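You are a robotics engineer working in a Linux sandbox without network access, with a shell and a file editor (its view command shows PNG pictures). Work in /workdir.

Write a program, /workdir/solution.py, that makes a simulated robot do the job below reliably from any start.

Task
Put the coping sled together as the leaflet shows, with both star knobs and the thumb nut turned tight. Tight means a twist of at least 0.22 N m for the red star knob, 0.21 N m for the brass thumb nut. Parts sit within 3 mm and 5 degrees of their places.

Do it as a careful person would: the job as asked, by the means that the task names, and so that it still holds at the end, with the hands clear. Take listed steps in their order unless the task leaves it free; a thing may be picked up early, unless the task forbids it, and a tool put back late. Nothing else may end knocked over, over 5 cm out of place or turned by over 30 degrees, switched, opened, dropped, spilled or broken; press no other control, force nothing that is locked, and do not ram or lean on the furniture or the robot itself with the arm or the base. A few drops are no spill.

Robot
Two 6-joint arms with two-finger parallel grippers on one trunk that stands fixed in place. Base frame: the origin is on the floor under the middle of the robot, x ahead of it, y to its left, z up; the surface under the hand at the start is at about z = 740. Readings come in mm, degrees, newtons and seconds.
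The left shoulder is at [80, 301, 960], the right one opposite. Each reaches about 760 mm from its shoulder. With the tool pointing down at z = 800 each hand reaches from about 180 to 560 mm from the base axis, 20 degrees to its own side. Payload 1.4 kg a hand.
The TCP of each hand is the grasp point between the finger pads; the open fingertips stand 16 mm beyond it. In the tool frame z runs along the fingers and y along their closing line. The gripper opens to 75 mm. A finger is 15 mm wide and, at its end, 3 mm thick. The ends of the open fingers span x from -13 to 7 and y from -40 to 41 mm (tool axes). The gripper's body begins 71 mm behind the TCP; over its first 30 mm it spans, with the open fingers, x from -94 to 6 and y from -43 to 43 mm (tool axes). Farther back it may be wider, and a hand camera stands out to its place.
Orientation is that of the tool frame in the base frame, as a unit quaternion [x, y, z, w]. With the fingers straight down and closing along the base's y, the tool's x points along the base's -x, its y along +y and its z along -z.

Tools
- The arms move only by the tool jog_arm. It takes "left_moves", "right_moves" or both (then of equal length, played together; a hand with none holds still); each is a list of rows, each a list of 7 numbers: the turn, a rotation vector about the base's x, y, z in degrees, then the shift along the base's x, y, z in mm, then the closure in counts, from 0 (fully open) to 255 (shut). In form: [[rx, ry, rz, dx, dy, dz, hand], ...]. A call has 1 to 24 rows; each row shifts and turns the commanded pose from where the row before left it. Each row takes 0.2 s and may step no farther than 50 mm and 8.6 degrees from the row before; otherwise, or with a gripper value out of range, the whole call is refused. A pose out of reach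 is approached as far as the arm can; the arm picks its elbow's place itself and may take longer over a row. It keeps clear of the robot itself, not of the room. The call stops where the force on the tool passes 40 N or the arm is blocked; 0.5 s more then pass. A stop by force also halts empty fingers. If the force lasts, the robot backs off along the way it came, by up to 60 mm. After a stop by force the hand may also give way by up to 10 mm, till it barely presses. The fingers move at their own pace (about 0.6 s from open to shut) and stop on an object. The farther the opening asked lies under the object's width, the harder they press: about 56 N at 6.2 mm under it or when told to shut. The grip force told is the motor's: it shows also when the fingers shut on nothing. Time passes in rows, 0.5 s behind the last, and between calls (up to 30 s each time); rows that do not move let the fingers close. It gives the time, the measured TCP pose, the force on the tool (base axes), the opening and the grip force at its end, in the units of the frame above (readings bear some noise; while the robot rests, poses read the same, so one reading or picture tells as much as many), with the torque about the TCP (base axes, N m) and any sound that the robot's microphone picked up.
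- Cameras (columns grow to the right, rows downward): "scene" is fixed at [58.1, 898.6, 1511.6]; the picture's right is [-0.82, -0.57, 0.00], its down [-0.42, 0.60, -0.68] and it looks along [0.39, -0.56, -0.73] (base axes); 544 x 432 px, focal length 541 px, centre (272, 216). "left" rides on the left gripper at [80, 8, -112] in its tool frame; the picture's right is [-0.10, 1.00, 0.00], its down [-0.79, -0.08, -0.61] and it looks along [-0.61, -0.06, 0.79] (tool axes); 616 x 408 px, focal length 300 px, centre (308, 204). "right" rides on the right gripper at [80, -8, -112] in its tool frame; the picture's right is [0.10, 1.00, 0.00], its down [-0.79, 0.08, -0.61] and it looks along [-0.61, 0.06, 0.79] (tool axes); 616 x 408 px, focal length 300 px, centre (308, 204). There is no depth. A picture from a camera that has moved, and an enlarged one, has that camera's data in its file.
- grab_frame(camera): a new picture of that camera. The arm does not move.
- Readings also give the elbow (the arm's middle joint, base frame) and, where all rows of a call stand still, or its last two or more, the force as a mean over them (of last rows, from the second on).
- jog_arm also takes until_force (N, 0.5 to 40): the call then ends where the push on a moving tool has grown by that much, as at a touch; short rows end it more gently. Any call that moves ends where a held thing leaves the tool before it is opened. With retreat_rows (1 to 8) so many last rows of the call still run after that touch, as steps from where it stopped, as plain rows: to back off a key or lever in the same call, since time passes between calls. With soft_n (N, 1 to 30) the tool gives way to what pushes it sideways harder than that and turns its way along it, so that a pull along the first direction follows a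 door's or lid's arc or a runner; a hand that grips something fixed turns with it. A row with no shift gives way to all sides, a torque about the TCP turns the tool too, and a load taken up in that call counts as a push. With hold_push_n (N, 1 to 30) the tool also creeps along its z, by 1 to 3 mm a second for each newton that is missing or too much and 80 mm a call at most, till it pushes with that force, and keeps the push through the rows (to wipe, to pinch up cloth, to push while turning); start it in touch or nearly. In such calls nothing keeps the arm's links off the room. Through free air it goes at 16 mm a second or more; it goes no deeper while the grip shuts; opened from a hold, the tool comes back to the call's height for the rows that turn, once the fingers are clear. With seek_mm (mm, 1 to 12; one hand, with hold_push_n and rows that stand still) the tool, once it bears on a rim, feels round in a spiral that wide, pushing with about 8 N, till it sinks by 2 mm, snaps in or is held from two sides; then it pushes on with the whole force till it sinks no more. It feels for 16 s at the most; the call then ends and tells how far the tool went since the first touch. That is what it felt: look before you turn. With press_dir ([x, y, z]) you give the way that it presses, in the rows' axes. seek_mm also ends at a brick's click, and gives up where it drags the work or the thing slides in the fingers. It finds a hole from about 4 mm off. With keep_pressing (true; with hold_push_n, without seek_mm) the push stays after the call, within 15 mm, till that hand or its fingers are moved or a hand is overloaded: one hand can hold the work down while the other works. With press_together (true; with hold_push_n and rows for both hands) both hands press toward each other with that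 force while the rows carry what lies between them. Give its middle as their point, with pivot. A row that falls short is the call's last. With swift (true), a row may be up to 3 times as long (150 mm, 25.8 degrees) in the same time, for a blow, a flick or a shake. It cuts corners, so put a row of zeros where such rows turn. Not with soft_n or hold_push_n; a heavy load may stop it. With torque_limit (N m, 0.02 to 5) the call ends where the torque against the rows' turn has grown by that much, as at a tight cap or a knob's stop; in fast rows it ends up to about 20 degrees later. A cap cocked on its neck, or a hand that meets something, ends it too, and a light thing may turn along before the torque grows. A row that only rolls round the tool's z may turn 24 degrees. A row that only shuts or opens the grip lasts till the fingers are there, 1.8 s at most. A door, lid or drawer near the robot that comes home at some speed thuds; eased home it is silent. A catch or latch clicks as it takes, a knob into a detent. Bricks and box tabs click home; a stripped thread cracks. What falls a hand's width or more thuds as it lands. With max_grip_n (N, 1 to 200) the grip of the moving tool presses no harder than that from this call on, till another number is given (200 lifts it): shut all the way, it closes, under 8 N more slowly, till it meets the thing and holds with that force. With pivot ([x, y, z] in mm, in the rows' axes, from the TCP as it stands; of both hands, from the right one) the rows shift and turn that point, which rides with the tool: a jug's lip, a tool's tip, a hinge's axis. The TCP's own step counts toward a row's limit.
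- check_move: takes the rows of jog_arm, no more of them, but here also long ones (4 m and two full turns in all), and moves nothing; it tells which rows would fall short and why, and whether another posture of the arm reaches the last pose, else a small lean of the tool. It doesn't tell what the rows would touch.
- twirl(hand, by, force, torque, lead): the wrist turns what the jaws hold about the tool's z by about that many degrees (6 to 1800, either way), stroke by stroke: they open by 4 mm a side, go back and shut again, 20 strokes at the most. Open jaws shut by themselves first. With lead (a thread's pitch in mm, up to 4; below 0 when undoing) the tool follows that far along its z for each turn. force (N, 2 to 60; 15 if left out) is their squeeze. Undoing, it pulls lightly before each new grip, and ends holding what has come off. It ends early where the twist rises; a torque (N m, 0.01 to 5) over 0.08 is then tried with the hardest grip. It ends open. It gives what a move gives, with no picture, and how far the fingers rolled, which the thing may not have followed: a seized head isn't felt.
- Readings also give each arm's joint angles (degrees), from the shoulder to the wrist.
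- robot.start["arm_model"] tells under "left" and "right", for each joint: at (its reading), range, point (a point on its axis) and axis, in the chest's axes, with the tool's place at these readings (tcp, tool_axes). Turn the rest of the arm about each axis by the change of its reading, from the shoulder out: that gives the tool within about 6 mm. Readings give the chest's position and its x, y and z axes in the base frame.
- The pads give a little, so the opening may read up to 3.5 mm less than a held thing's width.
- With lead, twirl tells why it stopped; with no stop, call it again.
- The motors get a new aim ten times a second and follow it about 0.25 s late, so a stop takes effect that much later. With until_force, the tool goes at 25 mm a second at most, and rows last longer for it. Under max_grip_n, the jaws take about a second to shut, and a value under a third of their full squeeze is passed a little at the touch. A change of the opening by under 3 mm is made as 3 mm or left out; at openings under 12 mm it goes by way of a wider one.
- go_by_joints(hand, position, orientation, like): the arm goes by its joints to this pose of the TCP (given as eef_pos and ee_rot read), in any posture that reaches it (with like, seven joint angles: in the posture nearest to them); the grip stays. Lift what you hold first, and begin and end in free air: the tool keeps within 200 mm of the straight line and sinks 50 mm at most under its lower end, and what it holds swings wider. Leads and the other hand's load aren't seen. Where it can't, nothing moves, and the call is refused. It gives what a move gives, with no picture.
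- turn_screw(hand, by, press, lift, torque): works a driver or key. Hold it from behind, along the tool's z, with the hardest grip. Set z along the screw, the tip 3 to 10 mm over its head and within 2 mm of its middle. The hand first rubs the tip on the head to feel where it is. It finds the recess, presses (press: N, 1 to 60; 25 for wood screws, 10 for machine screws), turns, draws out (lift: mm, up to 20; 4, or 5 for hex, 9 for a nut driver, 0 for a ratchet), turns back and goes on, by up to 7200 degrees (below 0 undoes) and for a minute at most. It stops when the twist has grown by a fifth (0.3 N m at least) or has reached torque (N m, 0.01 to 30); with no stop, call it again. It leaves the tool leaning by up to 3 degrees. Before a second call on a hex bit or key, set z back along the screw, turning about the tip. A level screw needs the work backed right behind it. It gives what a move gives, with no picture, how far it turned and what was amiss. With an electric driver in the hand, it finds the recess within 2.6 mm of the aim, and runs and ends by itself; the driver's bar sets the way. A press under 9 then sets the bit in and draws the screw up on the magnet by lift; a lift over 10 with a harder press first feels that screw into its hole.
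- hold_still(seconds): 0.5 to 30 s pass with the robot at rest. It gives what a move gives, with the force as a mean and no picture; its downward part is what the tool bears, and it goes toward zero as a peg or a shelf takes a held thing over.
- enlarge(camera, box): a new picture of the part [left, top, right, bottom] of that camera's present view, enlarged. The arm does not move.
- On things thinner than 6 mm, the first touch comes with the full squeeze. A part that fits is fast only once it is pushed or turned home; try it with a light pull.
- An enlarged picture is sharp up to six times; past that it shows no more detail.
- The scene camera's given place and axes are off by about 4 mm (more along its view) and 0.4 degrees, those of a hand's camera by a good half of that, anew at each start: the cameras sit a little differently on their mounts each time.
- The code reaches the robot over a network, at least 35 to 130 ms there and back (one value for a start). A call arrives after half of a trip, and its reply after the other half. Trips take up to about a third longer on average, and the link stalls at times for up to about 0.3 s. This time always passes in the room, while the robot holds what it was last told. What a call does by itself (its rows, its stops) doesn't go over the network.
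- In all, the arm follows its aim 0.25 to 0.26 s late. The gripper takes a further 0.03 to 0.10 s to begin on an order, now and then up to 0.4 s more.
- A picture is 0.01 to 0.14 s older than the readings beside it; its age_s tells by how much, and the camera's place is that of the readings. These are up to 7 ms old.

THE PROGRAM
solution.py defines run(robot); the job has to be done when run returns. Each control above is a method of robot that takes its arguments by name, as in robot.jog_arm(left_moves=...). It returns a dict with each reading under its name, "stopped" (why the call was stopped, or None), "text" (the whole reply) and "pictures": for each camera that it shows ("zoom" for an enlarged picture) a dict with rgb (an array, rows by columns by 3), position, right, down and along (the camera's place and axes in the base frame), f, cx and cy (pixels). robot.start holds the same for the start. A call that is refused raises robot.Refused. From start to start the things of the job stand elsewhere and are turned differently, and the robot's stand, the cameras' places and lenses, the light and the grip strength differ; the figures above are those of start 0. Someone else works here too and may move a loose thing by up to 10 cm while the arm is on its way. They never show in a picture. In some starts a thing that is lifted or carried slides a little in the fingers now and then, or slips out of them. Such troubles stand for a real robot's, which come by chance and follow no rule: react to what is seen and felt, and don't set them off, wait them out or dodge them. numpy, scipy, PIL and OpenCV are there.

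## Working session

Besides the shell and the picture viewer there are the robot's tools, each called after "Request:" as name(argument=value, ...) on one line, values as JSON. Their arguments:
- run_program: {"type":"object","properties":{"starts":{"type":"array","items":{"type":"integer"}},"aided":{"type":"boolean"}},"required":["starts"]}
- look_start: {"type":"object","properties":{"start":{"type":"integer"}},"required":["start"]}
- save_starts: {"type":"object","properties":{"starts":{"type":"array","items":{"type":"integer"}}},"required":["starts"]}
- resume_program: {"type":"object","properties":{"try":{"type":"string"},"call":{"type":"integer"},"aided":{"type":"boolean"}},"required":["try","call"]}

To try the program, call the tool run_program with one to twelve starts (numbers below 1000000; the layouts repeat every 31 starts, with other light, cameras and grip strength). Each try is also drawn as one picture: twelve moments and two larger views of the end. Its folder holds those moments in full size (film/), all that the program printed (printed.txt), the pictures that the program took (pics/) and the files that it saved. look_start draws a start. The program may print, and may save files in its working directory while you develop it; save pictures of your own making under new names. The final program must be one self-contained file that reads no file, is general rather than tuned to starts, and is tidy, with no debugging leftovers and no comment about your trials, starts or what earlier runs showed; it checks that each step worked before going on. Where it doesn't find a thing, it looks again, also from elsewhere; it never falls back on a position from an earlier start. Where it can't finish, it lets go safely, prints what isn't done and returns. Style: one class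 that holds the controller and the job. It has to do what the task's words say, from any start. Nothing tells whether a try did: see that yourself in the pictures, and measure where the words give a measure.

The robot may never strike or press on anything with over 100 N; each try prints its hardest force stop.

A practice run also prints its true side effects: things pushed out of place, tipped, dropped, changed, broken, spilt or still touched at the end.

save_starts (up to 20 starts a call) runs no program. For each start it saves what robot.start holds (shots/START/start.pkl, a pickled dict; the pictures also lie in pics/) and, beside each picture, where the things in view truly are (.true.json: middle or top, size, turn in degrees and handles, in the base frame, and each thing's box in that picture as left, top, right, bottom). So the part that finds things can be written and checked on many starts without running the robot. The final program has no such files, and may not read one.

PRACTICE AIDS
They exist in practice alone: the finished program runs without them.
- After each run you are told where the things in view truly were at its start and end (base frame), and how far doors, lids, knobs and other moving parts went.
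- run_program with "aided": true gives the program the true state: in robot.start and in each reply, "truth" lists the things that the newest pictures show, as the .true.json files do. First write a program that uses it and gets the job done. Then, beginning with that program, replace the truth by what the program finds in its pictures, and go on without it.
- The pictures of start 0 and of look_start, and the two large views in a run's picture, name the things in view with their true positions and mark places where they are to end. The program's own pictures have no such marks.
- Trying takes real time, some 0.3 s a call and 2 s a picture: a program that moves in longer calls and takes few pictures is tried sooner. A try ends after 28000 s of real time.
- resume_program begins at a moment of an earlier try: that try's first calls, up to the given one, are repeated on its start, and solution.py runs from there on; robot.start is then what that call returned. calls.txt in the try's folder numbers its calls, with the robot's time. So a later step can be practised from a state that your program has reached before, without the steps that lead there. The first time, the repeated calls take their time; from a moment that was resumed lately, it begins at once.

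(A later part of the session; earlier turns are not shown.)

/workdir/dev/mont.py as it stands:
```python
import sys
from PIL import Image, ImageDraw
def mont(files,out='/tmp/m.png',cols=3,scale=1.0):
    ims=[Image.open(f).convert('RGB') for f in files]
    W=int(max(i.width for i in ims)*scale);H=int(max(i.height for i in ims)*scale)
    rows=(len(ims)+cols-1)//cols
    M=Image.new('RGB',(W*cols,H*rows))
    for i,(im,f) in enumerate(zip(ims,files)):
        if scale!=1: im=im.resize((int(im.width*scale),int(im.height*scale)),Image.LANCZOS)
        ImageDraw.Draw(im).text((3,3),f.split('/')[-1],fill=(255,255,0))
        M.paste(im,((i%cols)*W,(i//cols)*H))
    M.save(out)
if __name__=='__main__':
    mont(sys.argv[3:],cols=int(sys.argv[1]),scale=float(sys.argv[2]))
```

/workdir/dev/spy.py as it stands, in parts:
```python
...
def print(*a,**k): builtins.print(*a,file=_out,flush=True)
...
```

```bash
cd /workdir && cat src/u_job.py src/p_survey.py src/t_arrange.py
```

```text
    # ------------------------------------------------------------ the job

    def look_round(self, stations):
        """Finds the base, the table and the parts; tells whether the base and every part were seen."""
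        views = self.survey(stations)
        if self.base:
            for view in views:
                self.fit_base([view])
        else:
            for arm in self.arms.values():
                arm.wood = wood_colour([arm.lens] + [view for view in views if view.arm is arm])
            views = [self.develop(view) for view in views]
            self.base = self.find_base(views)
            if not self.base:
                return False
            self.map_table(views)
        self.find_parts(views)
        self.find_board()
        return all(part.pose is not None for part in self.parts)

    def carry(self, way, seat=None):
        """Takes a part to a spot on the table or onto its seat; the hand is empty afterwards, however it went."""
        arm, part, done = self.arms[way.hand], way.part, False
        try:
            if self.take(way):
                way.tool = way.target @ grasp_on(part.kind, way.heading, way.tilt)
                done = self.thread_on(arm, seat) if way.seated else self.set_down(arm, way.target)
            part.moves += done
            if not done:
                self.failed.append(way.tool)
            if done and way.seated:
                self.let_go(arm, 30 if part.kind in THREADED else entries(seat)[0] + 20)
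            elif arm.held:
                self.put_by(arm, way)
        except InterruptedError:
            self.let_go(arm)
            done = way.seated and apart(part.pose, self.base_pose() @ seat) < 10
            if not done:
                part.pose[2, 3] = TABLE
                self.search(part)
        return done

    def mount(self, kind, seat):
        """One step of the leaflet; tells whether it is done."""
        surveys = 0
        for _ in range(16):
            way = self.choose(kind, seat)
            if way is None:
                if surveys == 2:
                    break
                self.look_round(STATIONS + MORE_STATIONS)
                surveys += 1
                continue
            part, place = way.part, nearest_twin(kind, seat, inv(self.base_pose()) @ way.target, seated=True)
            if self.carry(way, place) and way.seated:
                tight = kind not in THREADED or self.screw_down(part, place)
                if self.check_seat(part, place):
                    return tight or self.screw_down(part, place)
                if kind in THREADED and part.level:
                    return self.screw_down(part, place) and self.check_seat(part, place)
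        return False

    def assemble(self):
        """Goes through the steps that are left, as long as each of them works."""
        for arm in self.arms.values():
            self.take_over(arm)
        if not self.look_round(STATIONS):
            self.look_round(STATIONS + MORE_STATIONS)
        if self.base and len(self.steps) == len(STEPS):
            self.arrange()
        while self.base and self.steps and self.mount(*self.steps[0]):
            self.steps.pop(0)

    def withdraw(self):
        """Lets go of everything and takes the hands clear."""
        for arm in self.arms.values():
            if not arm.parked:
                self.take_over(arm)
                if arm.held:
                    with suppress(InterruptedError):
                        self.lay_down(arm)
                arm.held = None
                self.fingers(arm, min(arm.width + 14, 75))
                self.park(arm)

    def build(self):
        """Does the job, taking it up again after a fault, and reports how far it got."""
        for _ in range(3):
            try:
                try:
                    self.assemble()
                finally:
                    self.withdraw()
                break
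            except Exception as fault:
                print("Interrupted:", repr(fault))
        print("Not done: " + ", ".join(kind.name for kind, _ in self.steps) if self.steps else "The sled is put together.")


def run(robot):
    SledBuilder(robot).build()

    # ------------------------------------------------------------ finding things

    def survey(self, stations):
        """Takes pictures of the table from stations given as swing, reach, height, yaw and tilt."""
        views = []
        for arm in sorted(self.arms.values(), key=lambda arm: arm.parked):
            side = SIDE[arm.name]
            self.fingers(arm, 75)
            for swing, reach, height, yaw, tilt in stations:
                point = apply(arm.root @ turn("z", side * swing), (reach, 0, 0))
                goal = self.solve(arm, tool_pose((*point[:2], TABLE + height), side * yaw, tilt))
                if goal is not None and self.travel(arm, goal):
                    views.append(self.look(arm))
                    if arm.mount is arm.told_mount:
                        self.calibrate_mount(arm)
        return views

    def viewpoints(self, point, away):
        """Arms and joint angles, the easiest first, from which a camera has a point in free view that far away."""
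        points, found = self.obstacles(), []
        for arm in [arm for arm in self.arms.values() if arm.held] or self.arms.values():
            for yaw, tilt in product(range(0, 360, 20), (5, 20, 35)):
                pose = tool_pose(point, yaw, tilt) @ shift(-apply(arm.mount, (0, -0.3 * away, 0.95 * away)))
                cost = TILTS[5] * tilt / 30 + 2 * arm.parked + self.effort(arm, pose, pose, 75, points, 8)
                if cost < np.inf and self.clearance(arm, self.solve(arm, pose), 75, points) > 15:
                    found.append(Record(cost=cost, arm=arm, yaw=yaw, angles=self.solve(arm, pose)))
        chosen = []
        for candidate in sorted(found, key=lambda candidate: candidate.cost):
            if all(abs(wrap(candidate.yaw - other.yaw)) > 45 for other in chosen):
                chosen.append(candidate)
        return chosen

    def views_of(self, point, away):
        """Pictures of a point from one side after another, by the hand that holds something if there is one."""
        for viewpoint in self.viewpoints(point, away)[:4]:
            if not viewpoint.arm.held:
                viewpoint.arm.closure = 0
            if self.travel(viewpoint.arm, viewpoint.angles):
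                yield self.look(viewpoint.arm)

    def search_base(self):
        """Looks for the base round the place where it was; tells whether it was found."""
        return any(self.measure_base([view], anywhere=True) is not None
                   for view in self.views_of(self.base_pose()[:3, 3], 340))

    def search(self, part):
        """Looks for a part round the place where it was, from several sides; tells whether it was found."""
        if not any(part in self.notice(view) for view in self.views_of(part.pose[:3, 3], 290)):
            part.pose = None
        return part.pose is not None

    def map_table(self, views):
        """Finds the table's top and the leaflet that stands on it."""
        wood, white = (np.max([plan_view(view, self.camera(view), colour_mask(name, view.image), 0) for view in views], 0)
                       for name in ("wood", "white"))
        score, pose = match_rectangle(white * (1 - wood), wood, (210, 96), 25, range(-178, 0, 2))
        if score > 0.3:
            self.fixtures["leaflet"] = pose @ shift(0, -96, 0), LEAFLET_SKIN
        labels, _ = ndimage.label(ndimage.binary_opening(wood > 0.5, iterations=2))
        top = labels == np.bincount(labels[labels > 0]).argmax()
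        self.table = ConvexHull(GRID[top][:, :2]).equations

    def inside_table(self, points):
        """How far some points stay from the table's edge."""
        return -(np.atleast_2d(points)[:, :2] @ self.table[:, :2].T + self.table[:, 2]).max()

    def sightings(self, view, kinds=KINDS):
        """The loose parts that a view seems to show, each with a measure of how sure that is."""
        camera, seen = self.camera(view), []
        built = [apply(inv(camera) @ self.place_of(part), body.points)
                 for part in self.parts if part.mounted for body in part.kind.shape.solids]
        view.hand = view.hand | silhouette(view, built, 5)
        for kind in kinds:
            for overlap, pose in match_blobs(view, camera, kind, [(shift(0, 0, PEG_HEIGHT * (kind is WASHER)), kind.period)]):
                beyond_base = (np.abs(apply(inv(self.base_pose()), pose[:3, 3])[:2]) - (125, 75)).max()
                steep = unit(camera[:3, 3] - pose[:3, 3])[2] > 0.3
                if not steep or beyond_base < 0 or self.inside_table(pose[:3, 3]) < 0 or self.behind_leaflet(pose[:3, 3]):
                    continue
                spread = np.diag([1, 1, 8 if kind.period else 0.5, 5, 5, 3]) ** 2
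                found = fit_lying(kind, view, inv(camera) @ pose, spread, view.fingers, 5)
                sure = overlap * found.share * wood_around(view, kind.shape, found.pose)
                if sure > 0.15:
                    seen.append(Record(kind=kind, pose=levelled(camera @ found.pose), level=pose[2, 3] - TABLE, sure=sure,
                                       weight=(sure / found.pose[2, 3]) ** 2))
        return seen

    def behind_leaflet(self, point):
        if "leaflet" not in self.fixtures:
            return False
        x, y, _ = apply(inv(self.fixtures["leaflet"][0]), point)
        return abs(x) < 210 and y > 0

    def find_parts(self, views):
        """Gives each loose part the place where most views show one of its kind."""
        seen = sorted((s for view in views for s in self.sightings(view)), key=lambda s: -s.weight)
        groups = []
        for s in seen:
            group = next((g for g in groups if g[0].kind is s.kind and apart(g[0].pose, s.pose) < 28), None)
            groups.append([s]) if group is None else group.append(s)
        loose = [part for part in self.parts if not part.mounted]
        for part in loose:
            part.pose = None
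        for group in sorted(groups, key=lambda g: -sum(s.sure ** 2 for s in g)):
            kind, pose = group[0].kind, group[0].pose.copy()
            pose[:3, 3] = np.average([s.pose[:3, 3] for s in group], 0, [s.weight for s in group])
            part = next((part for part in loose if part.kind is kind and part.pose is None), None)
            others = self.obstacles(fixed=False)
            if part and distance(others, moved(kind.shape.solids, pose)) > -2:
                part.pose, part.level = pose, group[0].level

    def find_board(self):
        """The peg board lies under the two washers."""
        poses = [part.pose for part in self.parts if part.kind is WASHER and part.pose is not None]
        if "board" not in self.fixtures and len(poses) == 2 and abs(apart(*poses) - 60) < 15:
            a, b = (pose[:2, 3] for pose in poses)
            self.fixtures["board"] = on_table(*(a + b) / 2, np.degrees(np.arctan2(*(b - a)[::-1]))), BOARD_SKIN

    # ------------------------------------------------------------ bringing the base within reach

    def base_cost(self, base):
        """How awkward the seats of the long parts are with the base at a pose."""
        points, cost = np.vstack([self.furniture(), apply(base, BASE_SKIN)]), 0.0
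        for kind, seat in STEPS:
            cost += least(self.seat_options(kind, seat, points, base)) if kind.span else 0
            points = np.vstack([points, apply(base @ seat, kind.skin)])
        return cost

    def plan_slide(self):
        """The best place for the base, the lane that leads there and the parts that lie in that lane."""
        here, furniture, slides = self.base_pose(), self.furniture(), []
        prices = {part: 5 + least(self.pick_options(part, self.obstacles([part]))) for part in self.loose()}
        corners = footprint(125, 75)[[0, 14, -15, -1]]
        for dx, dy, yaw in product(range(-180, 41, 20), range(-140, 141, 20), (0, 12, -12, 24, -24)):
            goal, length = shift(dx, dy) @ here @ turn("z", yaw), np.hypot(dx, dy)
            if length and (abs(yaw) > length / 3 or self.inside_table(apply(goal, corners)) < 15):
                continue
            lane = solid([apply(pose, corner) + (0, 0, z) for pose in (here, goal) for corner in corners for z in (-30, 60)])
            if not length and yaw or length and distance(furniture, [lane]) < 18:
                continue
            parts = [part for part in prices if length and distance(apply(part.pose, part.kind.skin), [lane]) < 14]
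            cost = (4 * (length > 0) + length / 50 + abs(yaw) / 8 + sum(prices[part] for part in parts)
                    + 3 * strain(self.spans(apply(goal, list(STUDS.values()))).min(0)).sum())
            slides.append(Record(cost=cost, goal=goal, length=length, parts=parts))
        best = cheapest([])
        for slide in sorted(slides, key=lambda slide: slide.cost):
            if slide.cost + 5 < best.cost:
                slide.cost += self.base_cost(slide.goal)
                best = cheapest([best, slide])
        return best

    def slide_base(self, goal):
        """Draws the bare base to a pose by its middle stud."""
        stud, poses, ways = shift(*STUDS["B"][:2]), (self.base_pose(), goal), []
        others = np.vstack([self.furniture(), self.obstacles(fixed=False)])
        skin = BASE_SKIN[(BASE_SKIN[:, 2] > 13) & (norm(BASE_SKIN[:, :2] - stud[:2, 3], axis=1) > 6)]
        for arm, tilt, heading in product(self.arms.values(), TILTS, range(0, 360, 15)):
            grasp = stud @ grasp_on(STUD, heading, tilt)
            ways.append(Record(arm=arm, grasp=grasp, cost=TILTS[tilt] + sum(
                self.effort(arm, pose @ grasp, shift(0, 0, HOVER) @ pose @ grasp, 30, np.vstack([others, apply(pose, skin)]), 12)
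                for pose in poses)))
        way = cheapest(ways)
        if way.cost == np.inf:
            return False
        arm = way.arm
        arm.closure = closure_for(34)
        if not self.travel(arm, self.solve(arm, shift(0, 0, HOVER) @ poses[0] @ way.grasp)):
            return False
        for height in (15, 0):
            if self.measure_base([self.look(arm)]) is None or apart(self.base_pose(), poses[0]) > 25:
                self.rise(arm, HOVER)
                return self.search_base()
            self.move(arm, shift(0, 0, height) @ self.base_pose() @ way.grasp, hold=2)
        self.fingers(arm, 0)
        if abs(arm.width + 1.5 - STUD.width) < 4:
            hold, lead = inv(self.base_pose()) @ self.tool(arm), np.zeros(3)
            for _ in range(4):
                self.move(arm, shift(lead) @ goal @ hold, 0.3, free=False)
                lag = gap(self.tool(arm), goal @ hold)[3:] * (1, 1, 0)
                lead = (lead + lag).clip(-35, 35)
                if norm(lag) < 8:
                    break
            self.take_over(arm)
            pose = self.tool(arm) @ inv(hold)
            self.state[:3] = *pose[:2, 3], yaw_of(pose)
        self.fingers(arm, 40)
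        self.rise(arm, HOVER + 10)
        self.doubt_base(10, 8)
        return self.search_base()

    def arrange(self):
        """Brings the base within easy reach, and parts out from where the sled would hem them in."""
        for _ in range(10):
            slide = self.plan_slide()
            if not slide.length:
                break
            lane = [apply(between(self.base_pose(), slide.goal, share), footprint(145, 95)) for share in (0.5, 1)]
            way = cheapest(self.plan_aside(part, lane) for part in slide.parts)
            if way.cost < np.inf:
                self.carry(way)
            elif slide.parts or not self.slide_base(slide.goal):
                break
        for part in self.loose(KINDS[1:]):
            later, now = (least(self.pick_options(part, np.vstack([self.furniture(), apply(self.base_pose(), skin)])))
                          for skin in (SLED_SKIN, BASE_SKIN))
            if later > now + 6 and (way := self.plan_aside(part)).cost < np.inf:
                self.carry(way)
```

```bash
cd /workdir && python3 dev/mont.py 3 0.8 runs/045_start101/f0288_washer.jpg runs/045_start101/f0290_washer.jpg runs/045_start101/f0294_washer.jpg runs/045_start101/f0298_washer.jpg runs/045_start101/f0299_washer.jpg runs/045_start101/f0300_washer.jpg && python3 -c "
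from PIL import Image; print(Image.open('/tmp/m.png').size)"
```

```text
(1476, 652)
```

View /tmp/m.png

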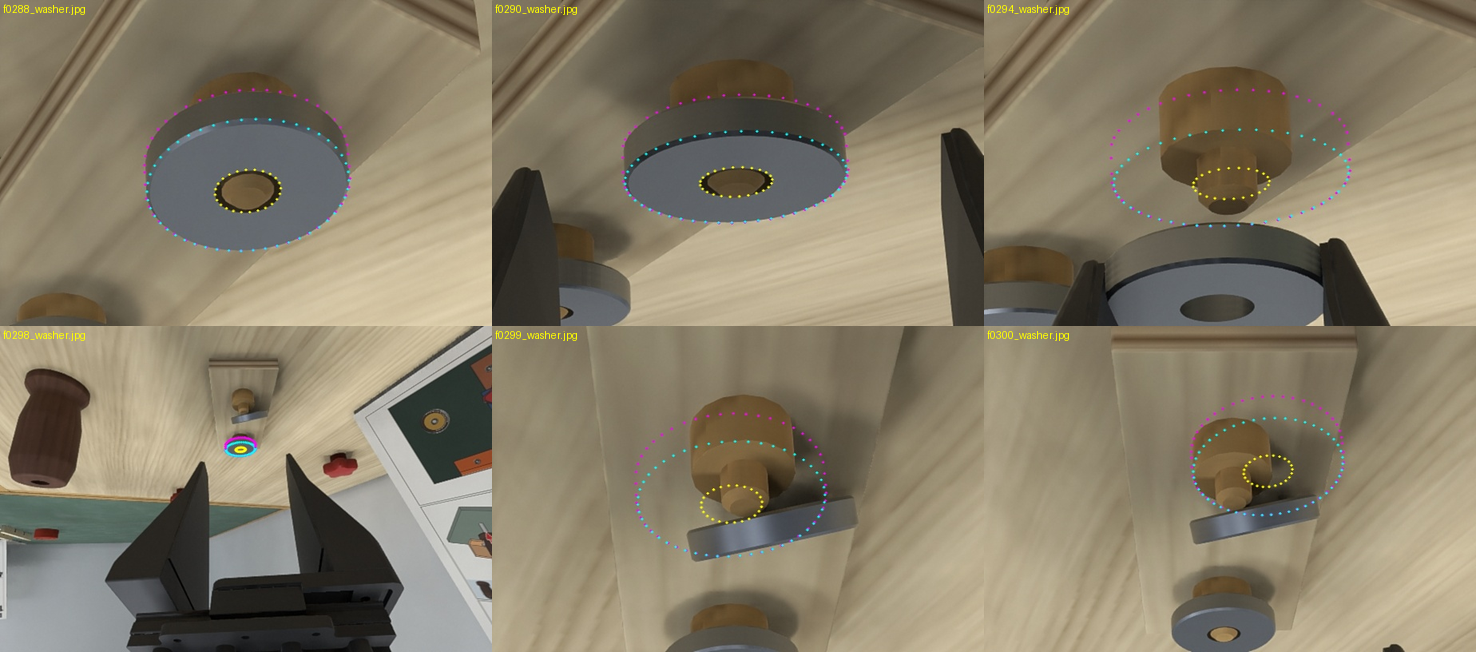

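```bash
cd /workdir && sed -n 286,300p runs/045_start101/calls.txt | cut -c1-260; cat dev/rp.py; cat dev/spy.py | head -80
```

```text
286 365.0 s jog_arm
287 365.1 s grab_frame
288 365.9 s enlarge
289 368.3 s jog_arm
290 368.4 s enlarge
291 370.2 s jog_arm
292 371.8 s jog_arm
293 373.1 s jog_arm
294 373.2 s enlarge
295 374.3 s jog_arm
296 376.0 s jog_arm
297 392.1 s jog_arm
298 392.2 s grab_frame
299 392.7 s enlarge
300 393.0 s enlarge
from vv import *
def logs(run):
    f=open(f'/workdir/runs/{run}/views.pkl','rb');L=[]
    while 1:
        try: L.append(pickle.load(f))
        except EOFError: break
    P=[p for p in sorted(glob.glob(f'/workdir/runs/{run}/pics/*.png'),key=lambda p:int(p.split('/')[-1].split('_')[0])) if '/000_' not in p]
    C=[int(l.split()[0]) for l in open(f'/workdir/runs/{run}/calls.txt') if l.split()[-1] in('grab_frame','enlarge')]
    F=dict(zip(C[::-1],P[::-1]))
    for e in L: e['file']=F.get(e['n'])
    return {e['n']:e for e in L}
def replay(run,n,L=None):
    e=(L or logs(run))[n];s=int(run.split('start')[1].split('_')[0])
    S=SledBuilder(Record(start=pickle.load(open('/workdir/shots/0/start.pkl','rb'))));a=S.arms[e['h']]
    S.state,S.covariance,S.base,S.table=e['state'],e['cov'].astype(float),e['base'],e['table'];a.mount,a.wood,a.q,a.way,a.width=e['mount'],e['wood'],e['q'],e['way'],e['width']
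    S.fixtures={k:(p,{'leaflet':LEAFLET_SKIN,'board':BOARD_SKIN,'trunk':TRUNK_SKIN}[k]) for k,p in e['fix'].items()}
    for p,d in zip(S.parts,e['parts']):
        p.__dict__.update(d)
        if d['held']: a.held=p
    raw=np.array(Image.open(e['file']).convert('RGB'),np.float32)
    v=Record(raw=raw,size=np.array(raw.shape[1::-1]),arm=a,q=e['q'],way=e['way'],opening=e['width'],**e['pic'])
    return S,S.develop(v)
import pickle,re,time as _time
TIMES={'t0':_time.time()}
np.set_printoptions(precision=2,suppress=True,linewidth=200)
class Spy:
    def __init__(s,r): s.r=r;s.start=r.start;s.Refused=r.Refused;s.last=None;s.n=0;s.T={};s.clock=0;s.note(r.start)
    def note(s,r):
        for t in r.get('truth') or []: s.T[(t['name'],tuple(t['centre']))]=t
    def __getattr__(s,n):
        f=getattr(s.r,n)
        def g(**k):
            t0=_time.time();s.last=f(**k);TIMES[n]=TIMES.get(n,0)+_time.time()-t0;s.n+=1;s.note(s.last);s.clock=s.last.get('clock',s.clock)
            if n not in('grab_frame','enlarge'):
                t=' / '.join(l for l in s.last['text'].split('\n') if l.strip() and not re.match(r'(left_|right_|chest|clock|truth|left joints|right joints)',l))
                if t: print('   #%d %s: %s'%(s.n,n,t[:300]))
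            return s.last
        return g
import builtins,sys
_out=open('log.txt','w')
def print(*a,**k): builtins.print(*a,file=_out,flush=True)
def say(*a): builtins.print(*a);print(*a)
```

```bash
cd /workdir && cat src/d_models.py src/c_vis.py
```

```text
# ---------------------------------------------------------------- the hand and the things of the job

# Limits of log(red / green), log(green / blue) and log(brightest), all relative to the table's wood.
COLOURS = {
    "wood": ((-0.05, 0.06), (-0.07, 0.09), (-0.9, 0.6)),
    "woody": ((-0.05, 0.16), (-0.08, 0.3), (-1.2, 1)),
    "green": ((-2, -0.22), (-0.3, 0.3), (-2.2, 0.1)),
    "dark": ((-0.35, 0.12), (-0.75, 0.02), (-4, -0.62)),
    "shade": ((-2, 0.1), (-0.7, 0.4), (-4, -0.85)),
    "white": ((-0.2, -0.04), (-0.35, -0.1), (-0.6, 1)),
    "cherry": ((0.27, 0.55), (0.02, 0.36), (-1.4, 0.4)),
    "orange": ((0.35, 1.5), (0.33, 3), (-1.4, 0.7)),
    "warm": ((0.16, 1.5), (-0.25, 3), (-2, 0.7)),
    "red": ((0.5, 3), (-0.45, 0.2), (-2, 0.3)),
    "blue": ((-3, -0.28), (-3, -0.42), (-2.2, 0.5)),
    "slate": ((-0.6, -0.08), (-0.6, -0.08), (-2.5, -0.2)),
    "walnut": ((0.1, 0.38), (-0.17, 0.22), (-2.2, -0.55)),
    "brass": ((-0.02, 0.38), (0.28, 3), (-1.8, 0.8)),
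    "steel": ((-0.25, -0.04), (-0.42, -0.12), (-1.4, 0.6)),
}


def finger(side):
    """A finger's two blades, with its inner face at y = 0."""
    tip = [(x, y, 15) for x in (6, -6.3) for y in (0, 2.7)]
    waist = [(x, y, -11) for x in (6, -26) for y in (0, 7.25)]
    root = [(x, y, z) for x, z in ((6, -51), (6, -67), (-57, -49), (-57, -67)) for y in (2.5, 23.8)]
    return np.array(tip + waist) * (1, side, 1), np.array(waist + root) * (1, side, 1)


OPEN_FINGERS = join(*[hull(blade + (0, side * 37.5, 0), 1.5) for side in (1, -1) for blade in finger(side)])
FINGERS = {side: [solid(blade) for blade in finger(side)]
           + block((-94, -57), sorted((0, side * 22)), (-67, -47)).solids for side in (1, -1)}
HOUSING = block((-94, 8), (-48, 48), (-101, -57)).solids
WRIST = block((-82, -6), (-38, 38), (-205, -100)).solids + block((-10, 90), (-14, 14), (-134, -116)).solids + [
    solid([(x, y, z) for x, z in ((91, -103.5), (107.5, -124.8), (85.4, -141.8), (69, -120.5)) for y in (-23, 23)])]


def hand_solids(opening):
    return HOUSING + [body for side in (1, -1) for body in moved(FINGERS[side], shift(0, side * opening / 2))]


def stud(x, y, top):
    tip = lathe([(4, top - 16), (4, top - 1.9), (3.05, top)], (x, y), METAL, 16, 2.2)
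    return join(piece(tip.edges[np.abs(tip.edges[:, 2] - top + 2) < 1], tip.rings), holes([(x, y)], 3.05, top, 16),
                piece(solids=lathe([(4, 12), (4, top - 2), (3, top)], (x, y)).solids))


def pin(x, y):
    tip = lathe([(3, 12), (3, PIN_TOP - 1.2), (1.85, PIN_TOP)], (x, y), METAL, 12, 99)
    return join(piece(tip.edges[tip.edges[:, 2] == PIN_TOP], solids=tip.solids), holes([(x, y)], 3, PIN_TOP - 1.2, 12))


STUDS = {"A": (-95, -12, 74.8), "B": (0, -12, 74.8), "C": (78, -20, 95.2)}
PINS, PIN_TOP = [(-95, -50), (-95, 26), (0, -50), (0, 26), (-60, 60), (60, 60)], 24.0
LETTERING = np.array([[(x, y, 12) for x in np.arange(40, 112, 1.5)] for y in (-66, -64, -62, -60)])
BASE = join(block((-125, 125), (-75, 75), (0, 12), step=4), *[stud(*s) for s in STUDS.values()], *[pin(*p) for p in PINS])
BASE_SKIN = skin(BASE.solids)
PEG_HEIGHT = 17.0
BOARD_SKIN = skin(join(block((-55, 55), (-22, 22), (0, 10)),
                       *[lathe([(8, 10), (8, PEG_HEIGHT - 1)], (x, 0)) for x in (-30, 30)]).solids)
TRUNK_SKIN = skin(block((100, 166), (-440, 440), (60, 118)).solids, 12)
LEAFLET_SKIN = skin([solid([(x, y, z) for x in (-210, 210) for y, z in ((0, 0), (130, 266), (193, 0))])], 12)


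def kind(name, colour, shape, period, width, tips, pinch, place=0.0, lead=0.0, rim=None):
    """A sort of part, which looks the same after a turn by period (0: by any turn).

    It is that wide between the fingers. They close along its y on y = place, lead mm short of its middle,
    with their tips and the middle of their touch at those heights. Rim is its colour seen at a slant.
    """
    span = np.abs(shape.edges[shape.edges[:, 12] == HOLE, 0]).max(initial=0) * (period > 100)
    extent = np.ptp(np.vstack([body.points for body in shape.solids]), axis=0)
    return Record(name=name, colour=colour, rim=rim or colour, shape=shape, period=period, width=width, tips=tips,
                  pinch=pinch, place=place, lead=lead, skin=skin(shape.solids), height=extent[2],
                  span=span, radius=norm(extent) / 2, area=np.sort(extent)[1:].prod())


GUARD = kind("chip guard", "orange", join(
    block((-85, 85), (-10.65, 9), (0, 5.7)), block((-85, 85), (8.6, 14.15), (0, 41.8), group=WALL),
    holes([(-60, 0), (60, 0)], 3.55, 5.7)), 360, 6, 20, 31, place=11.4, lead=20, rim="warm")
FENCE = kind("fence block", "cherry", join(
    block((-54, 54), (-13, 13), (0, 18), 0.35), holes([(0, 0)], 4.6, 18), holes([(-38, 0), (38, 0)], 3.5, 18)),
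    180, 26, 3, 11, rim="warm")
SPACER = kind("spacer", "dark", join(
    lathe([(9.5, 0), (10, 0.5), (10, 13.5), (9.5, 14)]), holes([(0, 0)], 4.55, 14)), 0, 20, 2.5, 8, rim="shade")
BAR = kind("clamp bar", "blue", join(
    block((-66, 66), (-15, 15), (0, 10), 0.25), holes([(-47.5, 0), (47.5, 0)], 4.7, 10)), 180, 30, 2, 6,
    rim="blue slate")
WASHER = kind("washer", "steel", join(
    lathe([(13.5, 0), (14, 0.5), (14, 4.5), (13.5, 5)], group=METAL), holes([(0, 0)], 4.5, 5),
    piece(circle((0, 0), 13.8, 4.8, (0, 1), (1, 0), FACE))), 0, 28, -2, 2.5)
KNOB = kind("star knob", "red", join(
    star([(16.8, 10.1), (18.4, 12), (18.4, 21), (16.8, 23.1)], 2.5), lathe([(10.2, 0), (10.2, 10.1)])), 72, 37.5, 10, 17)
GRIP = kind("walnut grip", "walnut", join(
    lathe([(17.8, 0), (17.8, 5.1), (13.5, 12.4), (16.4, 30), (16.45, 57.8), (12.6, 70)], splits=(2,)),
    holes([(0, 0)], 4.55, 70)), 0, 33, 33, 45)
NUT = kind("thumb nut", "brass", join(
    lathe([(14, 6.3), (14.5, 6.8), (14.5, 14.3), (13.6, 15.7)]), lathe([(8.7, 0), (8.7, 6.3)]), holes([(0, 0)], 4.35, 15.7)),
    0, 28.6, 4.5, 10.5)
STUD = kind("stud", "steel", lathe([(4, 12), (4, STUDS["B"][2])]), 0, 8, 30, 42)
KINDS = (GUARD, FENCE, SPACER, BAR, WASHER, KNOB, GRIP, NUT)

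# The leaflet's order: each part's kind and its seat on the base.
STEPS = [(GUARD, shift(0, 60, 12)),
         *[(FENCE, shift(x, -12, 12) @ turn("z", 90)) for x in (-95, 0)],
         *[(SPACER, shift(x, -12, 30)) for x in (-95, 0)],
         (BAR, shift(-47.5, -12, 44)),
         *[(WASHER, shift(x, -12, 54)) for x in (-95, 0)],
         *[(KNOB, shift(x, -12, 59)) for x in (-95, 0)],
         (GRIP, shift(78, -20, 12)),
         (NUT, shift(78, -20, 82))]
SLED_SKIN = np.vstack([BASE_SKIN] + [apply(seat, kind.skin) for kind, seat in STEPS])

THREADED, PITCH = (KNOB, NUT), 1.25
TIGHT = 0.38  # N m, a good margin over what is asked
BEARING = 9.0  # N, with which the hand holds the base down while it tightens
NEAR_SEAT = 3.0
HOVER, ROOM = 50.0, 24.0
TILTS = {15: 0.0, 5: 1.5, 25: 0.7, 35: 2.5, 45: 5.0}  # each with the cost of using it
STRETCHES = {50: 7.0, 55: 9.0, 60: 11.0, 65: 13.0, 70: 15.0}
RELAY_COST = 4.0
FAILED_NEAR = np.array([15, 15, 15, 25, 25, 25])  # tool poses this near to one that has failed cost more
# Where the hands look from: swing and reach from the shoulder, height, yaw and tilt; mirrored for the right arm.
STATIONS = ((30, 300, 250, 30, 0), (25, 420, 200, 10, 5), (-10, 300, 250, -10, 0), (-15, 430, 190, -40, 10),
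            (-45, 380, 220, -20, 0), (-40, 420, 200, -75, 0), (5, 200, 250, 30, -10))
MORE_STATIONS = ((50, 380, 220, 50, 5), (5, 500, 190, 5, 20), (-30, 500, 190, -30, 20), (10, 330, 170, 70, 0),
                 (-25, 280, 200, -90, -10))


def tips_at(kind, tilt):
    """How high the fingertips take a part: higher than usual where the camera would touch the table."""
    t = np.radians(tilt)
    return max(kind.tips, 101.5 * np.sin(t) - 140.3 * np.cos(t) + 7)


def grasp_on(kind, heading, tilt):
    """The tool's pose in a part's frame."""
    t = np.radians(tilt)
    height = tips_at(kind, tilt) + 15.5 * np.cos(t) + 6 * np.sin(t)
    back = kind.lead + (10 if tilt in STRETCHES else (height - kind.pinch) * np.tan(t))
    return shift(0, kind.place, height) @ turn("z", heading) @ tool_pose((-back, 0, 0), 0, tilt)


def swung(kind, heading, skew):
    """How a part swings round when the fingers shut on it askew."""
    pivot = shift(0, kind.place) @ turn("z", heading) @ shift(-kind.lead, 0)
    return pivot @ turn("z", skew) @ inv(pivot)


def opening_for(kind, skew=0):
    return min(kind.width + 16 + 0.8 * abs(skew), 71)


def hover_over(kind, tool):
    """Where the tool waits before a grasp, so that its camera has the whole part in view."""
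    slant = max(180 - lean_of(tool) - 28, 0)
    back = unit(tool[:3, 0] * (1, 1, 0)) * max(0.4 * kind.radius * (kind.period > 100), slant)
    return shift(back + (0, 0, HOVER - 0.4 * slant)) @ tool


def nearest_twin(kind, pose, other, seated=False):
    """Of the turns of a part about its axis that look the same, or sit the same, the one nearest to another pose."""
    angle = yaw_of(inv(pose) @ other)
    return pose @ turn("z", angle - (wrap(angle, kind.period) if kind.period > 100 * seated else 0))


def entries(seat):
    """The heights over its seat at which a part meets the tips of its studs and of its pins."""
    tips = [top for x, y, top in STUDS.values() if abs(y - seat[1, 3]) < 1 and abs(x - seat[0, 3]) < 50][:1]
    return [top - seat[2, 3] for top in tips + [PIN_TOP] * int(seat[2, 3] < PIN_TOP and seat[0, 3] < 50)]


def footprint(x, y):
    """Points that cover a rectangle with those half sizes."""
    return np.array([(a, b, 0) for a in np.linspace(-x, x, int(x / 5)) for b in np.linspace(-y, y, int(y / 5))])


def strain(span):
    """The cost of fine work that far from the shoulder."""
    return np.maximum(span - 490, 0) / 12


def cheapest(ways):
    return min(ways, key=lambda way: way.cost, default=Record(cost=np.inf))


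def least(options):
    return min((cost for cost, _, _ in options.values()), default=40)


def link(starts, ends, part, target):
    """The cheapest carry that takes a part with one set of options and leaves it at a target with another."""
    return cheapest(Record(part=part, cost=cost + ends[key][0], hand=key[0], tilt=key[1], heading=heading, skew=skew,
                           seated=False, target=target @ turn("z", ends[key][1] - heading))
                    for key, (cost, heading, skew) in starts.items() if key in ends)


def closure_for(opening):
    return int(np.clip(255 * (1 - opening / 75), 0, 255))


# ---------------------------------------------------------------- pictures

EDGE_SWELL = 0.15
CELL = 5.0
GRID = np.stack(np.meshgrid(np.arange(130, 950, CELL), np.arange(-620, 820, CELL), [TABLE], indexing="ij"), -1)[:, :, 0]


def read_picture(picture):
    axes = np.array([picture["right"], picture["down"], picture["along"]], float).T
    pose = shift(picture["position"])
    pose[:3, :3] = Rotation.from_matrix(axes).as_matrix()
    raw = np.asarray(picture["rgb"], np.float32)
    return Record(raw=raw, pose=pose, f=picture["f"], centre=np.array([picture["cx"], picture["cy"]]),
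                  size=np.array(raw.shape[1::-1]))


def project(view, points):
    """Pixels of points given in the camera's frame."""
    return points[..., :2] / np.maximum(points[..., 2:], 1.0) * view.f + view.centre


def on_plane(view, camera, pixels, height):
    """Where the rays through pixels meet a level plane above the table; far away if they do not."""
    rays = np.c_[(pixels - view.centre) / view.f, np.ones(len(pixels))] @ camera[:3, :3].T
    return camera[:3, 3] + rays * (TABLE + height - camera[2, 3]) / np.minimum(rays[:, 2:], -1e-3)


def in_frame(view, pixels, margin=0.0):
    return ((pixels > margin) & (pixels < view.size - margin)).all(-1)


def sample(image, pixels):
    """Bilinear values at a two-dimensional array of pixels."""
    return cv2.remap(image, (pixels - 0.5).astype(np.float32), None, cv2.INTER_LINEAR,
                     borderMode=cv2.BORDER_REPLICATE)


def hidden(points, eye, solids, grow):
    """Which points lie behind one of the solids, as seen from the eye."""
    result = np.zeros(len(points), bool)
    for body in solids:
        normals, offsets = body.planes[:, :3], body.planes[:, 3] - grow
        start = normals @ eye + offsets
        rate = (points - eye) @ normals.T
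        with np.errstate(divide="ignore", invalid="ignore"):
            cross = -start / rate
        enter = np.where(rate < 0, cross, 0).max(1)
        leave = np.where(rate > 0, cross, 1).min(1).clip(max=1)
        result |= enter < leave
    return result


def contour(shape, pose, blockers=()):
    """Visible edge points of a shape, with outward normals and groups; pose and blockers in the camera's frame."""
    eye = inv(pose)[:3, 3]
    e = shape.edges
    ray = unit(eye - e[:, :3])
    facing = np.c_[(ray * e[:, 6:9]).sum(1), (ray * e[:, 9:12]).sum(1)]
    is_rim = np.isin(e[:, 12], (FACE, HOLE))
    grazed = (e[:, 12] == WALL) & ((facing > 0) & (facing < 0.16)).any(1)
    keep = np.where(is_rim, facing[:, 0] > 0, grazed | (facing.prod(1) < 0))
    normal = unit(np.cross(e[:, 3:6], ray))
    normal *= np.where((normal * (e[:, 9:12] + e[:, 6:9] * ~is_rim[:, None])).sum(1) < 0, -1, 1)[:, None]
    points, normals, groups = [e[keep, :3]], [normal[keep]], [np.where((e[:, 12] == WALL) & ~grazed, OUTLINE, e[:, 12])[keep]]
    r = shape.rings
    towards = eye[:2] - r[:, :2]
    cosine = (r[:, 3] * r[:, 4] + (r[:, 2] - eye[2]) * r[:, 5]) / (r[:, 4] * norm(towards, axis=1) + 1e-9)
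    r, towards, cosine = (a[np.abs(cosine) < 1] for a in (r, towards, cosine))
    for sign in (1, -1):
        a = np.arctan2(towards[:, 1], towards[:, 0]) + sign * np.arccos(cosine)
        radial = np.c_[np.cos(a), np.sin(a)]
        points.append(np.c_[r[:, :2] + r[:, 3:4] * radial, r[:, 2]])
        normals.append(np.c_[r[:, 4:5] * radial, r[:, 5]])
        groups.append(r[:, 6])
    points, normals, groups = np.vstack(points), np.vstack(normals), np.concatenate(groups).astype(int)
    beside = points + 0.3 * normals * (groups != HOLE)[:, None]
    keep = ~hidden(beside + (beside - eye) * (groups == OUTLINE)[:, None], eye, shape.solids, -0.1)
    keep[keep] = ~hidden(apply(pose, points[keep]), np.zeros(3), blockers, 1.5)
    return points[keep], normals[keep], groups[keep]


def wood_colour(views):
    """The table's colour in one camera's views."""
    rgb = np.vstack([view.raw[::4, ::4].reshape(-1, 3) for view in views]) + 1
    warm, yellow = rgb[:, 0] / rgb[:, 1], rgb[:, 1] / rgb[:, 2]
    bright = rgb[:, 1] > 0.6 * np.percentile(rgb[:, 1], 90)
    return np.median(rgb[bright & (warm > 0.97) & (warm < 1.35) & (yellow > 1.12) & (yellow < 1.55)], axis=0)


def hues(rgb):
    """The redness, the yellowness and the brightness of colours given as shares of the table's colour."""
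    logs = np.log(rgb + 0.04)
    return np.stack([logs[..., 0] - logs[..., 1], logs[..., 1] - logs[..., 2], logs.max(-1)], -1)


def colour_mask(names, rgb):
    """Which colours belong to one of some classes."""
    values, limits = hues(rgb), [np.array(COLOURS[name]).T for name in names.split()]
    return np.any([((values > low) & (values < high)).all(-1) for low, high in limits], axis=0)


def belonging(profiles, colour):
    """For colours sampled from inside a body to outside it: how likely each is the body's own."""
    size, half = (32, 32, 16), profiles.shape[1] // 2
    cells = (hues(profiles) / (0.06, 0.08, 0.27) + (14, 14, 12)).astype(int)
    cells = np.ravel_multi_index(np.moveaxis(cells, -1, 0), size, mode="clip")
    named = colour_mask(colour, profiles)
    own, other = (ndimage.gaussian_filter(np.bincount(cells[:, side].ravel(), weights[:, side].ravel(),
                                                      np.prod(size)).reshape(size), 0.7).ravel()[cells]
                  for side, weights in ((slice(half - 1), 0.4 + named), (slice(half + 2, None), 1.2 - named)))
    return (own + 0.01) / (own + other + 0.02)


def find_edges(view, pixels, outward, reach, colour, outline):
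    """Along each normal: the offset of the likeliest edge, and how far to trust it."""
    step = max(0.5, reach / 12)
    offsets = np.arange(-int(reach / step) - 5, int(reach / step) + 6) * step
    image = cv2.GaussianBlur(view.image, (0, 0), max(0.6, 0.8 * step))
    across = pixels[:, None] + offsets[None, :, None] * outward[:, None]
    sideways = outward[:, None, ::-1] * (1.2, -1.2)
    profile = sum(sample(image, across + k * sideways) for k in (-1, 0, 1)) / 3
    slope = norm(profile[:, 2:] - profile[:, :-2], axis=2) / (2 * step)
    low, middle, high = slope[:, 3:-5], slope[:, 4:-4], slope[:, 5:-3]
    trust = np.minimum(middle * max(step, 1) / (0.02 + 0.05 * profile[:, 5:-5].mean(2)), 1)
    if outline.any():
        own = belonging(profile[outline], colour)
        trust[outline] *= np.clip(0.8 * (own[:, :-10] + own[:, 2:-8] - own[:, 8:-2] - own[:, 10:]), 0.04, 1)
    score = trust * middle ** 0.5 * ((middle >= low) & (middle >= high)) * np.exp(-(offsets[5:-5] / reach) ** 2)
    best = np.arange(len(pixels)), score.argmax(1)
    peak = 0.5 * (low[best] - high[best]) / np.minimum(low[best] - 2 * middle[best] + high[best], -1e-6)
    return offsets[5:-5][best[1]] + step * peak.clip(-1, 1), trust[best] * (score[best] > 0)


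def match_edges(shape, colour, views, pose, blockers, reach):
    """For a shape's edge points: the point, the plane of sight that it should lie in, trust, noise, group."""
    points, normals, groups = contour(shape, pose, blockers)
    seen, matches = apply(pose, points), [np.zeros((0, 9))]
    for view in views:
        pixels = project(view, seen)
        keep = in_frame(view, pixels, 3) & (seen[:, 2] > 20) & ((groups <= FACE) | (reach < 2.5))
        if keep.any():
            scale = view.f / np.median(seen[keep, 2])
            outward, outline = unit((normals[keep] @ pose[:3, :3].T)[:, :2]), groups[keep] <= FACE
            offset, trust = find_edges(view, pixels[keep], outward, max(2.0, reach * scale), colour, outline)
            edge = (pixels[keep] + offset[:, None] * outward - view.centre) / view.f
            noise = np.full(len(trust), np.hypot(0.35 / scale, reach / 7))
            matches.append(np.c_[points[keep], unit(np.c_[outward, -(outward * edge).sum(1)]), trust, noise, groups[keep]])
    return np.vstack(matches)


def fit(shape, colour, views, prior, spread, blockers=(), reach=6.0, start=None, riders=()):
    """Fits a shape's edges to views from one camera place, with a Gaussian prior on its pose in that camera.

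    Riders are parts seated on it, whose edges count too. Gives the pose, its covariance, how many points of the
    outline agree with it, their share of the whole outline and their share of the edges that face along x.
    """
    pose, firmness = prior if start is None else start, inv(block_diag(spread, np.eye(5) * EDGE_SWELL ** 2))
    for reach in [*np.geomspace(reach, 1.0, int(np.log(reach) / 0.45) + 2), 0.8]:
        solids = {rider: moved(rider.kind.shape.solids, pose @ rider.seat) for rider in riders}
        matches = [match_edges(shape, colour, views, pose, sum(solids.values(), list(blockers)), reach)]
        for rider in riders:
            if rider.kind.span:
                others = sum((solids[other] for other in riders if other is not rider), list(blockers))
                m = match_edges(rider.kind.shape, rider.kind.rim, views, pose @ rider.seat, others, max(reach, 1.5))
                matches.append(np.c_[apply(rider.seat, m[:, :3]), m[:, 3:6], m[:, 6], np.hypot(m[:, 7], 0.5), m[:, 8]])
        points, planes, (trust, noise, groups) = (m := np.vstack(matches))[:, :3], m[:, 3:6], m[:, 6:].T
        outline, swells, swell = 1.0 * (groups <= FACE), np.eye(5)[groups.astype(int)], np.zeros(5)
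        for _ in range(3):
            miss = (apply(pose, points) * planes).sum(1) + swells @ swell
            local = planes @ pose[:3, :3]
            rates = np.c_[np.radians(np.cross(points, local)), local, swells]
            weight = trust / (1 + (miss / noise) ** 2 / 2) / (2 * noise) ** 2
            information = rates.T * weight @ rates + firmness
            pull = rates.T @ (weight * miss) + firmness @ np.r_[to_vector(inv(prior) @ pose), swell]
            step = -np.linalg.solve(information, pull)
            pose, swell = pose @ from_vector(step[:6]), swell + step[6:]
        agreeing = (np.abs(miss) < 2.5 * noise + 0.35 * (groups == FACE)) * (trust > 0.4)
        count, lengthwise = agreeing @ outline, local[:, 0] ** 2
        share, ends = count / max(outline.sum(), 1), agreeing @ lengthwise / max(lengthwise.sum(), 1)
    return Record(pose=pose, spread=inv(information)[:6, :6], swell=swell, count=count, share=share, ends=ends)


def fit_part(kind, view, prior, spread, blockers, reach):
    """Fits a part; until nearly all of its edges agree, it is tried again from poses round the expected one."""
    best = first = fit(kind.shape, kind.rim, [view], prior, spread, blockers, reach)
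    nearer = shift(-7 * unit(prior[:3, 3]))
    if kind.span:
        starts = [depth @ prior @ shift(slide, 0) for slide in (0, 5, -5, 12, -12, 20, -20)
                  for depth in (np.eye(4), nearer, inv(nearer))][1:]
    else:
        starts = [shift(step) @ prior for step in ring(4, 0, 4)]
    for start in starts:
        if first.share > 0.25 and best.share + best.ends < 1.85:
            found = fit(kind.shape, kind.rim, [view], prior, spread, blockers, 4, start)
            best = found if found.share + found.ends > best.share + best.ends + 0.04 else best
    best.share = min(best.share, best.ends + 0.3)
    return best


def fit_lying(kind, view, prior, spread, blockers, reach):
    """Fits a loose part; the guard may lie either way round."""
    found = fit_part(kind, view, prior, spread, blockers, reach)
    if kind is GUARD and found.share + found.ends < 1.85:
        other = fit_part(kind, view, prior @ shift(0, 3.5) @ turn("z", 180), spread, blockers, reach)
        return other if other.share + other.ends > found.share + found.ends + 0.1 else found
    return found


def silhouette(view, bodies, grow=0):
    """The pixels that convex bodies cover, each given by its corners in the camera's frame."""
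    mask = np.zeros(view.size[::-1], np.uint8)
    for points in bodies:
        points = points[points[:, 2] > 5]
        if len(points) > 2:
            corners = cv2.convexHull(((project(view, points).clip(-4000, 4000) - 0.5) * 8).astype(np.int32))
            cv2.fillConvexPoly(mask, corners, 1, shift=3)
    return cv2.dilate(mask, np.ones((2 * grow + 1,) * 2, np.uint8)) > 0


def plan_view(view, camera, mask, height):
    """A mask's values over the grid of the table, at a height; 0 where the view does not show the cell."""
    seen = apply(inv(camera), GRID + (0, 0, height))
    pixels = project(view, seen)
    values = sample(np.where(view.hand, 0, mask).astype(np.float32), pixels)
    return values * (in_frame(view, pixels) & (seen[..., 2] > 20))


def match_rectangle(inner, outer, half_size, depth, yaws):
    """The score and the pose of the rectangle with the most of one plan inside its edge and of another outside."""
    reach = int(norm(half_size) / CELL) + 7
    cells = np.mgrid[-reach:reach + 1, -reach:reach + 1].transpose(1, 2, 0) * CELL
    best = (-1, None)
    for yaw in yaws:
        beyond = (np.abs(cells @ turn("z", yaw)[:2, :2]) - half_size).max(2)
        inside, around = (((beyond >= low) & (beyond < high)).astype(np.float32) for low, high in ((-depth, 0), (0, 22)))
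        score = np.sqrt(cv2.filter2D(inner, -1, inside / inside.sum(), borderType=0).clip(0)
                        * cv2.filter2D(outer, -1, around / around.sum(), borderType=0).clip(0))
        i, j = np.unravel_index(score.argmax(), score.shape)
        if score[i, j] > best[0]:
            best = score[i, j], on_table(*GRID[i, j, :2], yaw)
    return best


def match_base(view, camera, against=None):
    """Matches a green rectangle on wood; all else counts against its inside, or only one colour if that is named."""
    green, wood = (1.0 * colour_mask(name, view.image) for name in ("green", "wood"))
    inner = green - (1 - green if against is None else colour_mask(against, view.image))
    return match_rectangle(plan_view(view, camera, inner, 10), plan_view(view, camera, wood - green, 10),
                           (125, 75), 75, range(0, 180, 5))


def wood_around(view, shape, pose):
    """The share of wood in the 5 mm round a shape whose pose in the camera is given."""
    bodies = [apply(pose, body.points) for body in shape.solids]
    around = silhouette(view, bodies, int(5 * view.f / pose[2, 3]) + 2) & ~silhouette(view, bodies, 2) & ~view.hand
    return colour_mask("woody", view.image[around]).mean() if around.any() else 0.0


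def cropped(view, corner, size, scale):
    return Record(f=view.f * scale, centre=(view.centre - corner) * scale, size=np.ceil(size * scale).astype(int))


def match_blobs(view, camera, kind, rests):
    """Poses, each a turn of one of the resting poses, in which a kind of part would fill a patch of its colour."""
    mask = cv2.morphologyEx((colour_mask(kind.colour, view.image) & ~view.hand).astype(np.uint8), cv2.MORPH_CLOSE,
                            np.ones((3, 3)))
    mask = cv2.morphologyEx(mask, cv2.MORPH_OPEN, np.ones((3, 3)))
    count, labels, boxes, centres = cv2.connectedComponentsWithStats(mask)
    matches = []
    for i in np.flatnonzero(boxes[1:, 4] > 40) + 1:
        point = on_plane(view, camera, centres[i:i + 1], kind.height / 2)[0]
        per_mm = view.f / apply(inv(camera), point)[2]
        if not 0.1 < boxes[i, 4] / per_mm ** 2 / kind.area < 2.2:
            continue
        corner = boxes[i, :2] + boxes[i, 2:4] / 2 - kind.radius * 1.7 * per_mm
        scale = 70 / (kind.radius * 3.4 * per_mm)
        crop = cropped(view, corner, np.full(2, 70 / scale), scale)
        pixels = np.dstack(np.meshgrid(*[np.arange(n) + 0.5 for n in crop.size]))
        source = pixels / scale + corner
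        shown = in_frame(view, source) & (sample(view.hand.astype(np.float32), source) == 0)
        blob = (sample((labels == i).astype(np.float32), source) > 0.5) & shown
        best = (0.45, None)
        for rest, period in rests:
            for yaw in np.arange(0, period or 1, 9):
                pose = on_table(*point[:2], yaw) @ rest
                for _ in range(3):
                    cover = silhouette(crop, [apply(inv(camera) @ pose, body.points) for body in kind.shape.solids])
                    seen = cover & shown
                    if not (seen & blob).any():
                        break
                    overlap = (seen & blob).sum() / (seen | blob).sum() * min(1, 1.6 * seen.sum() / cover.sum())
                    best = max(best, (overlap, pose), key=lambda match: match[0])
                    ends = on_plane(crop, camera, np.array([pixels[seen].mean(0), pixels[blob].mean(0)]), kind.height / 2)
                    pose = shift(ends[1] - ends[0]) @ pose
        if best[1] is not None:
            matches.append(best)
    return matches
```

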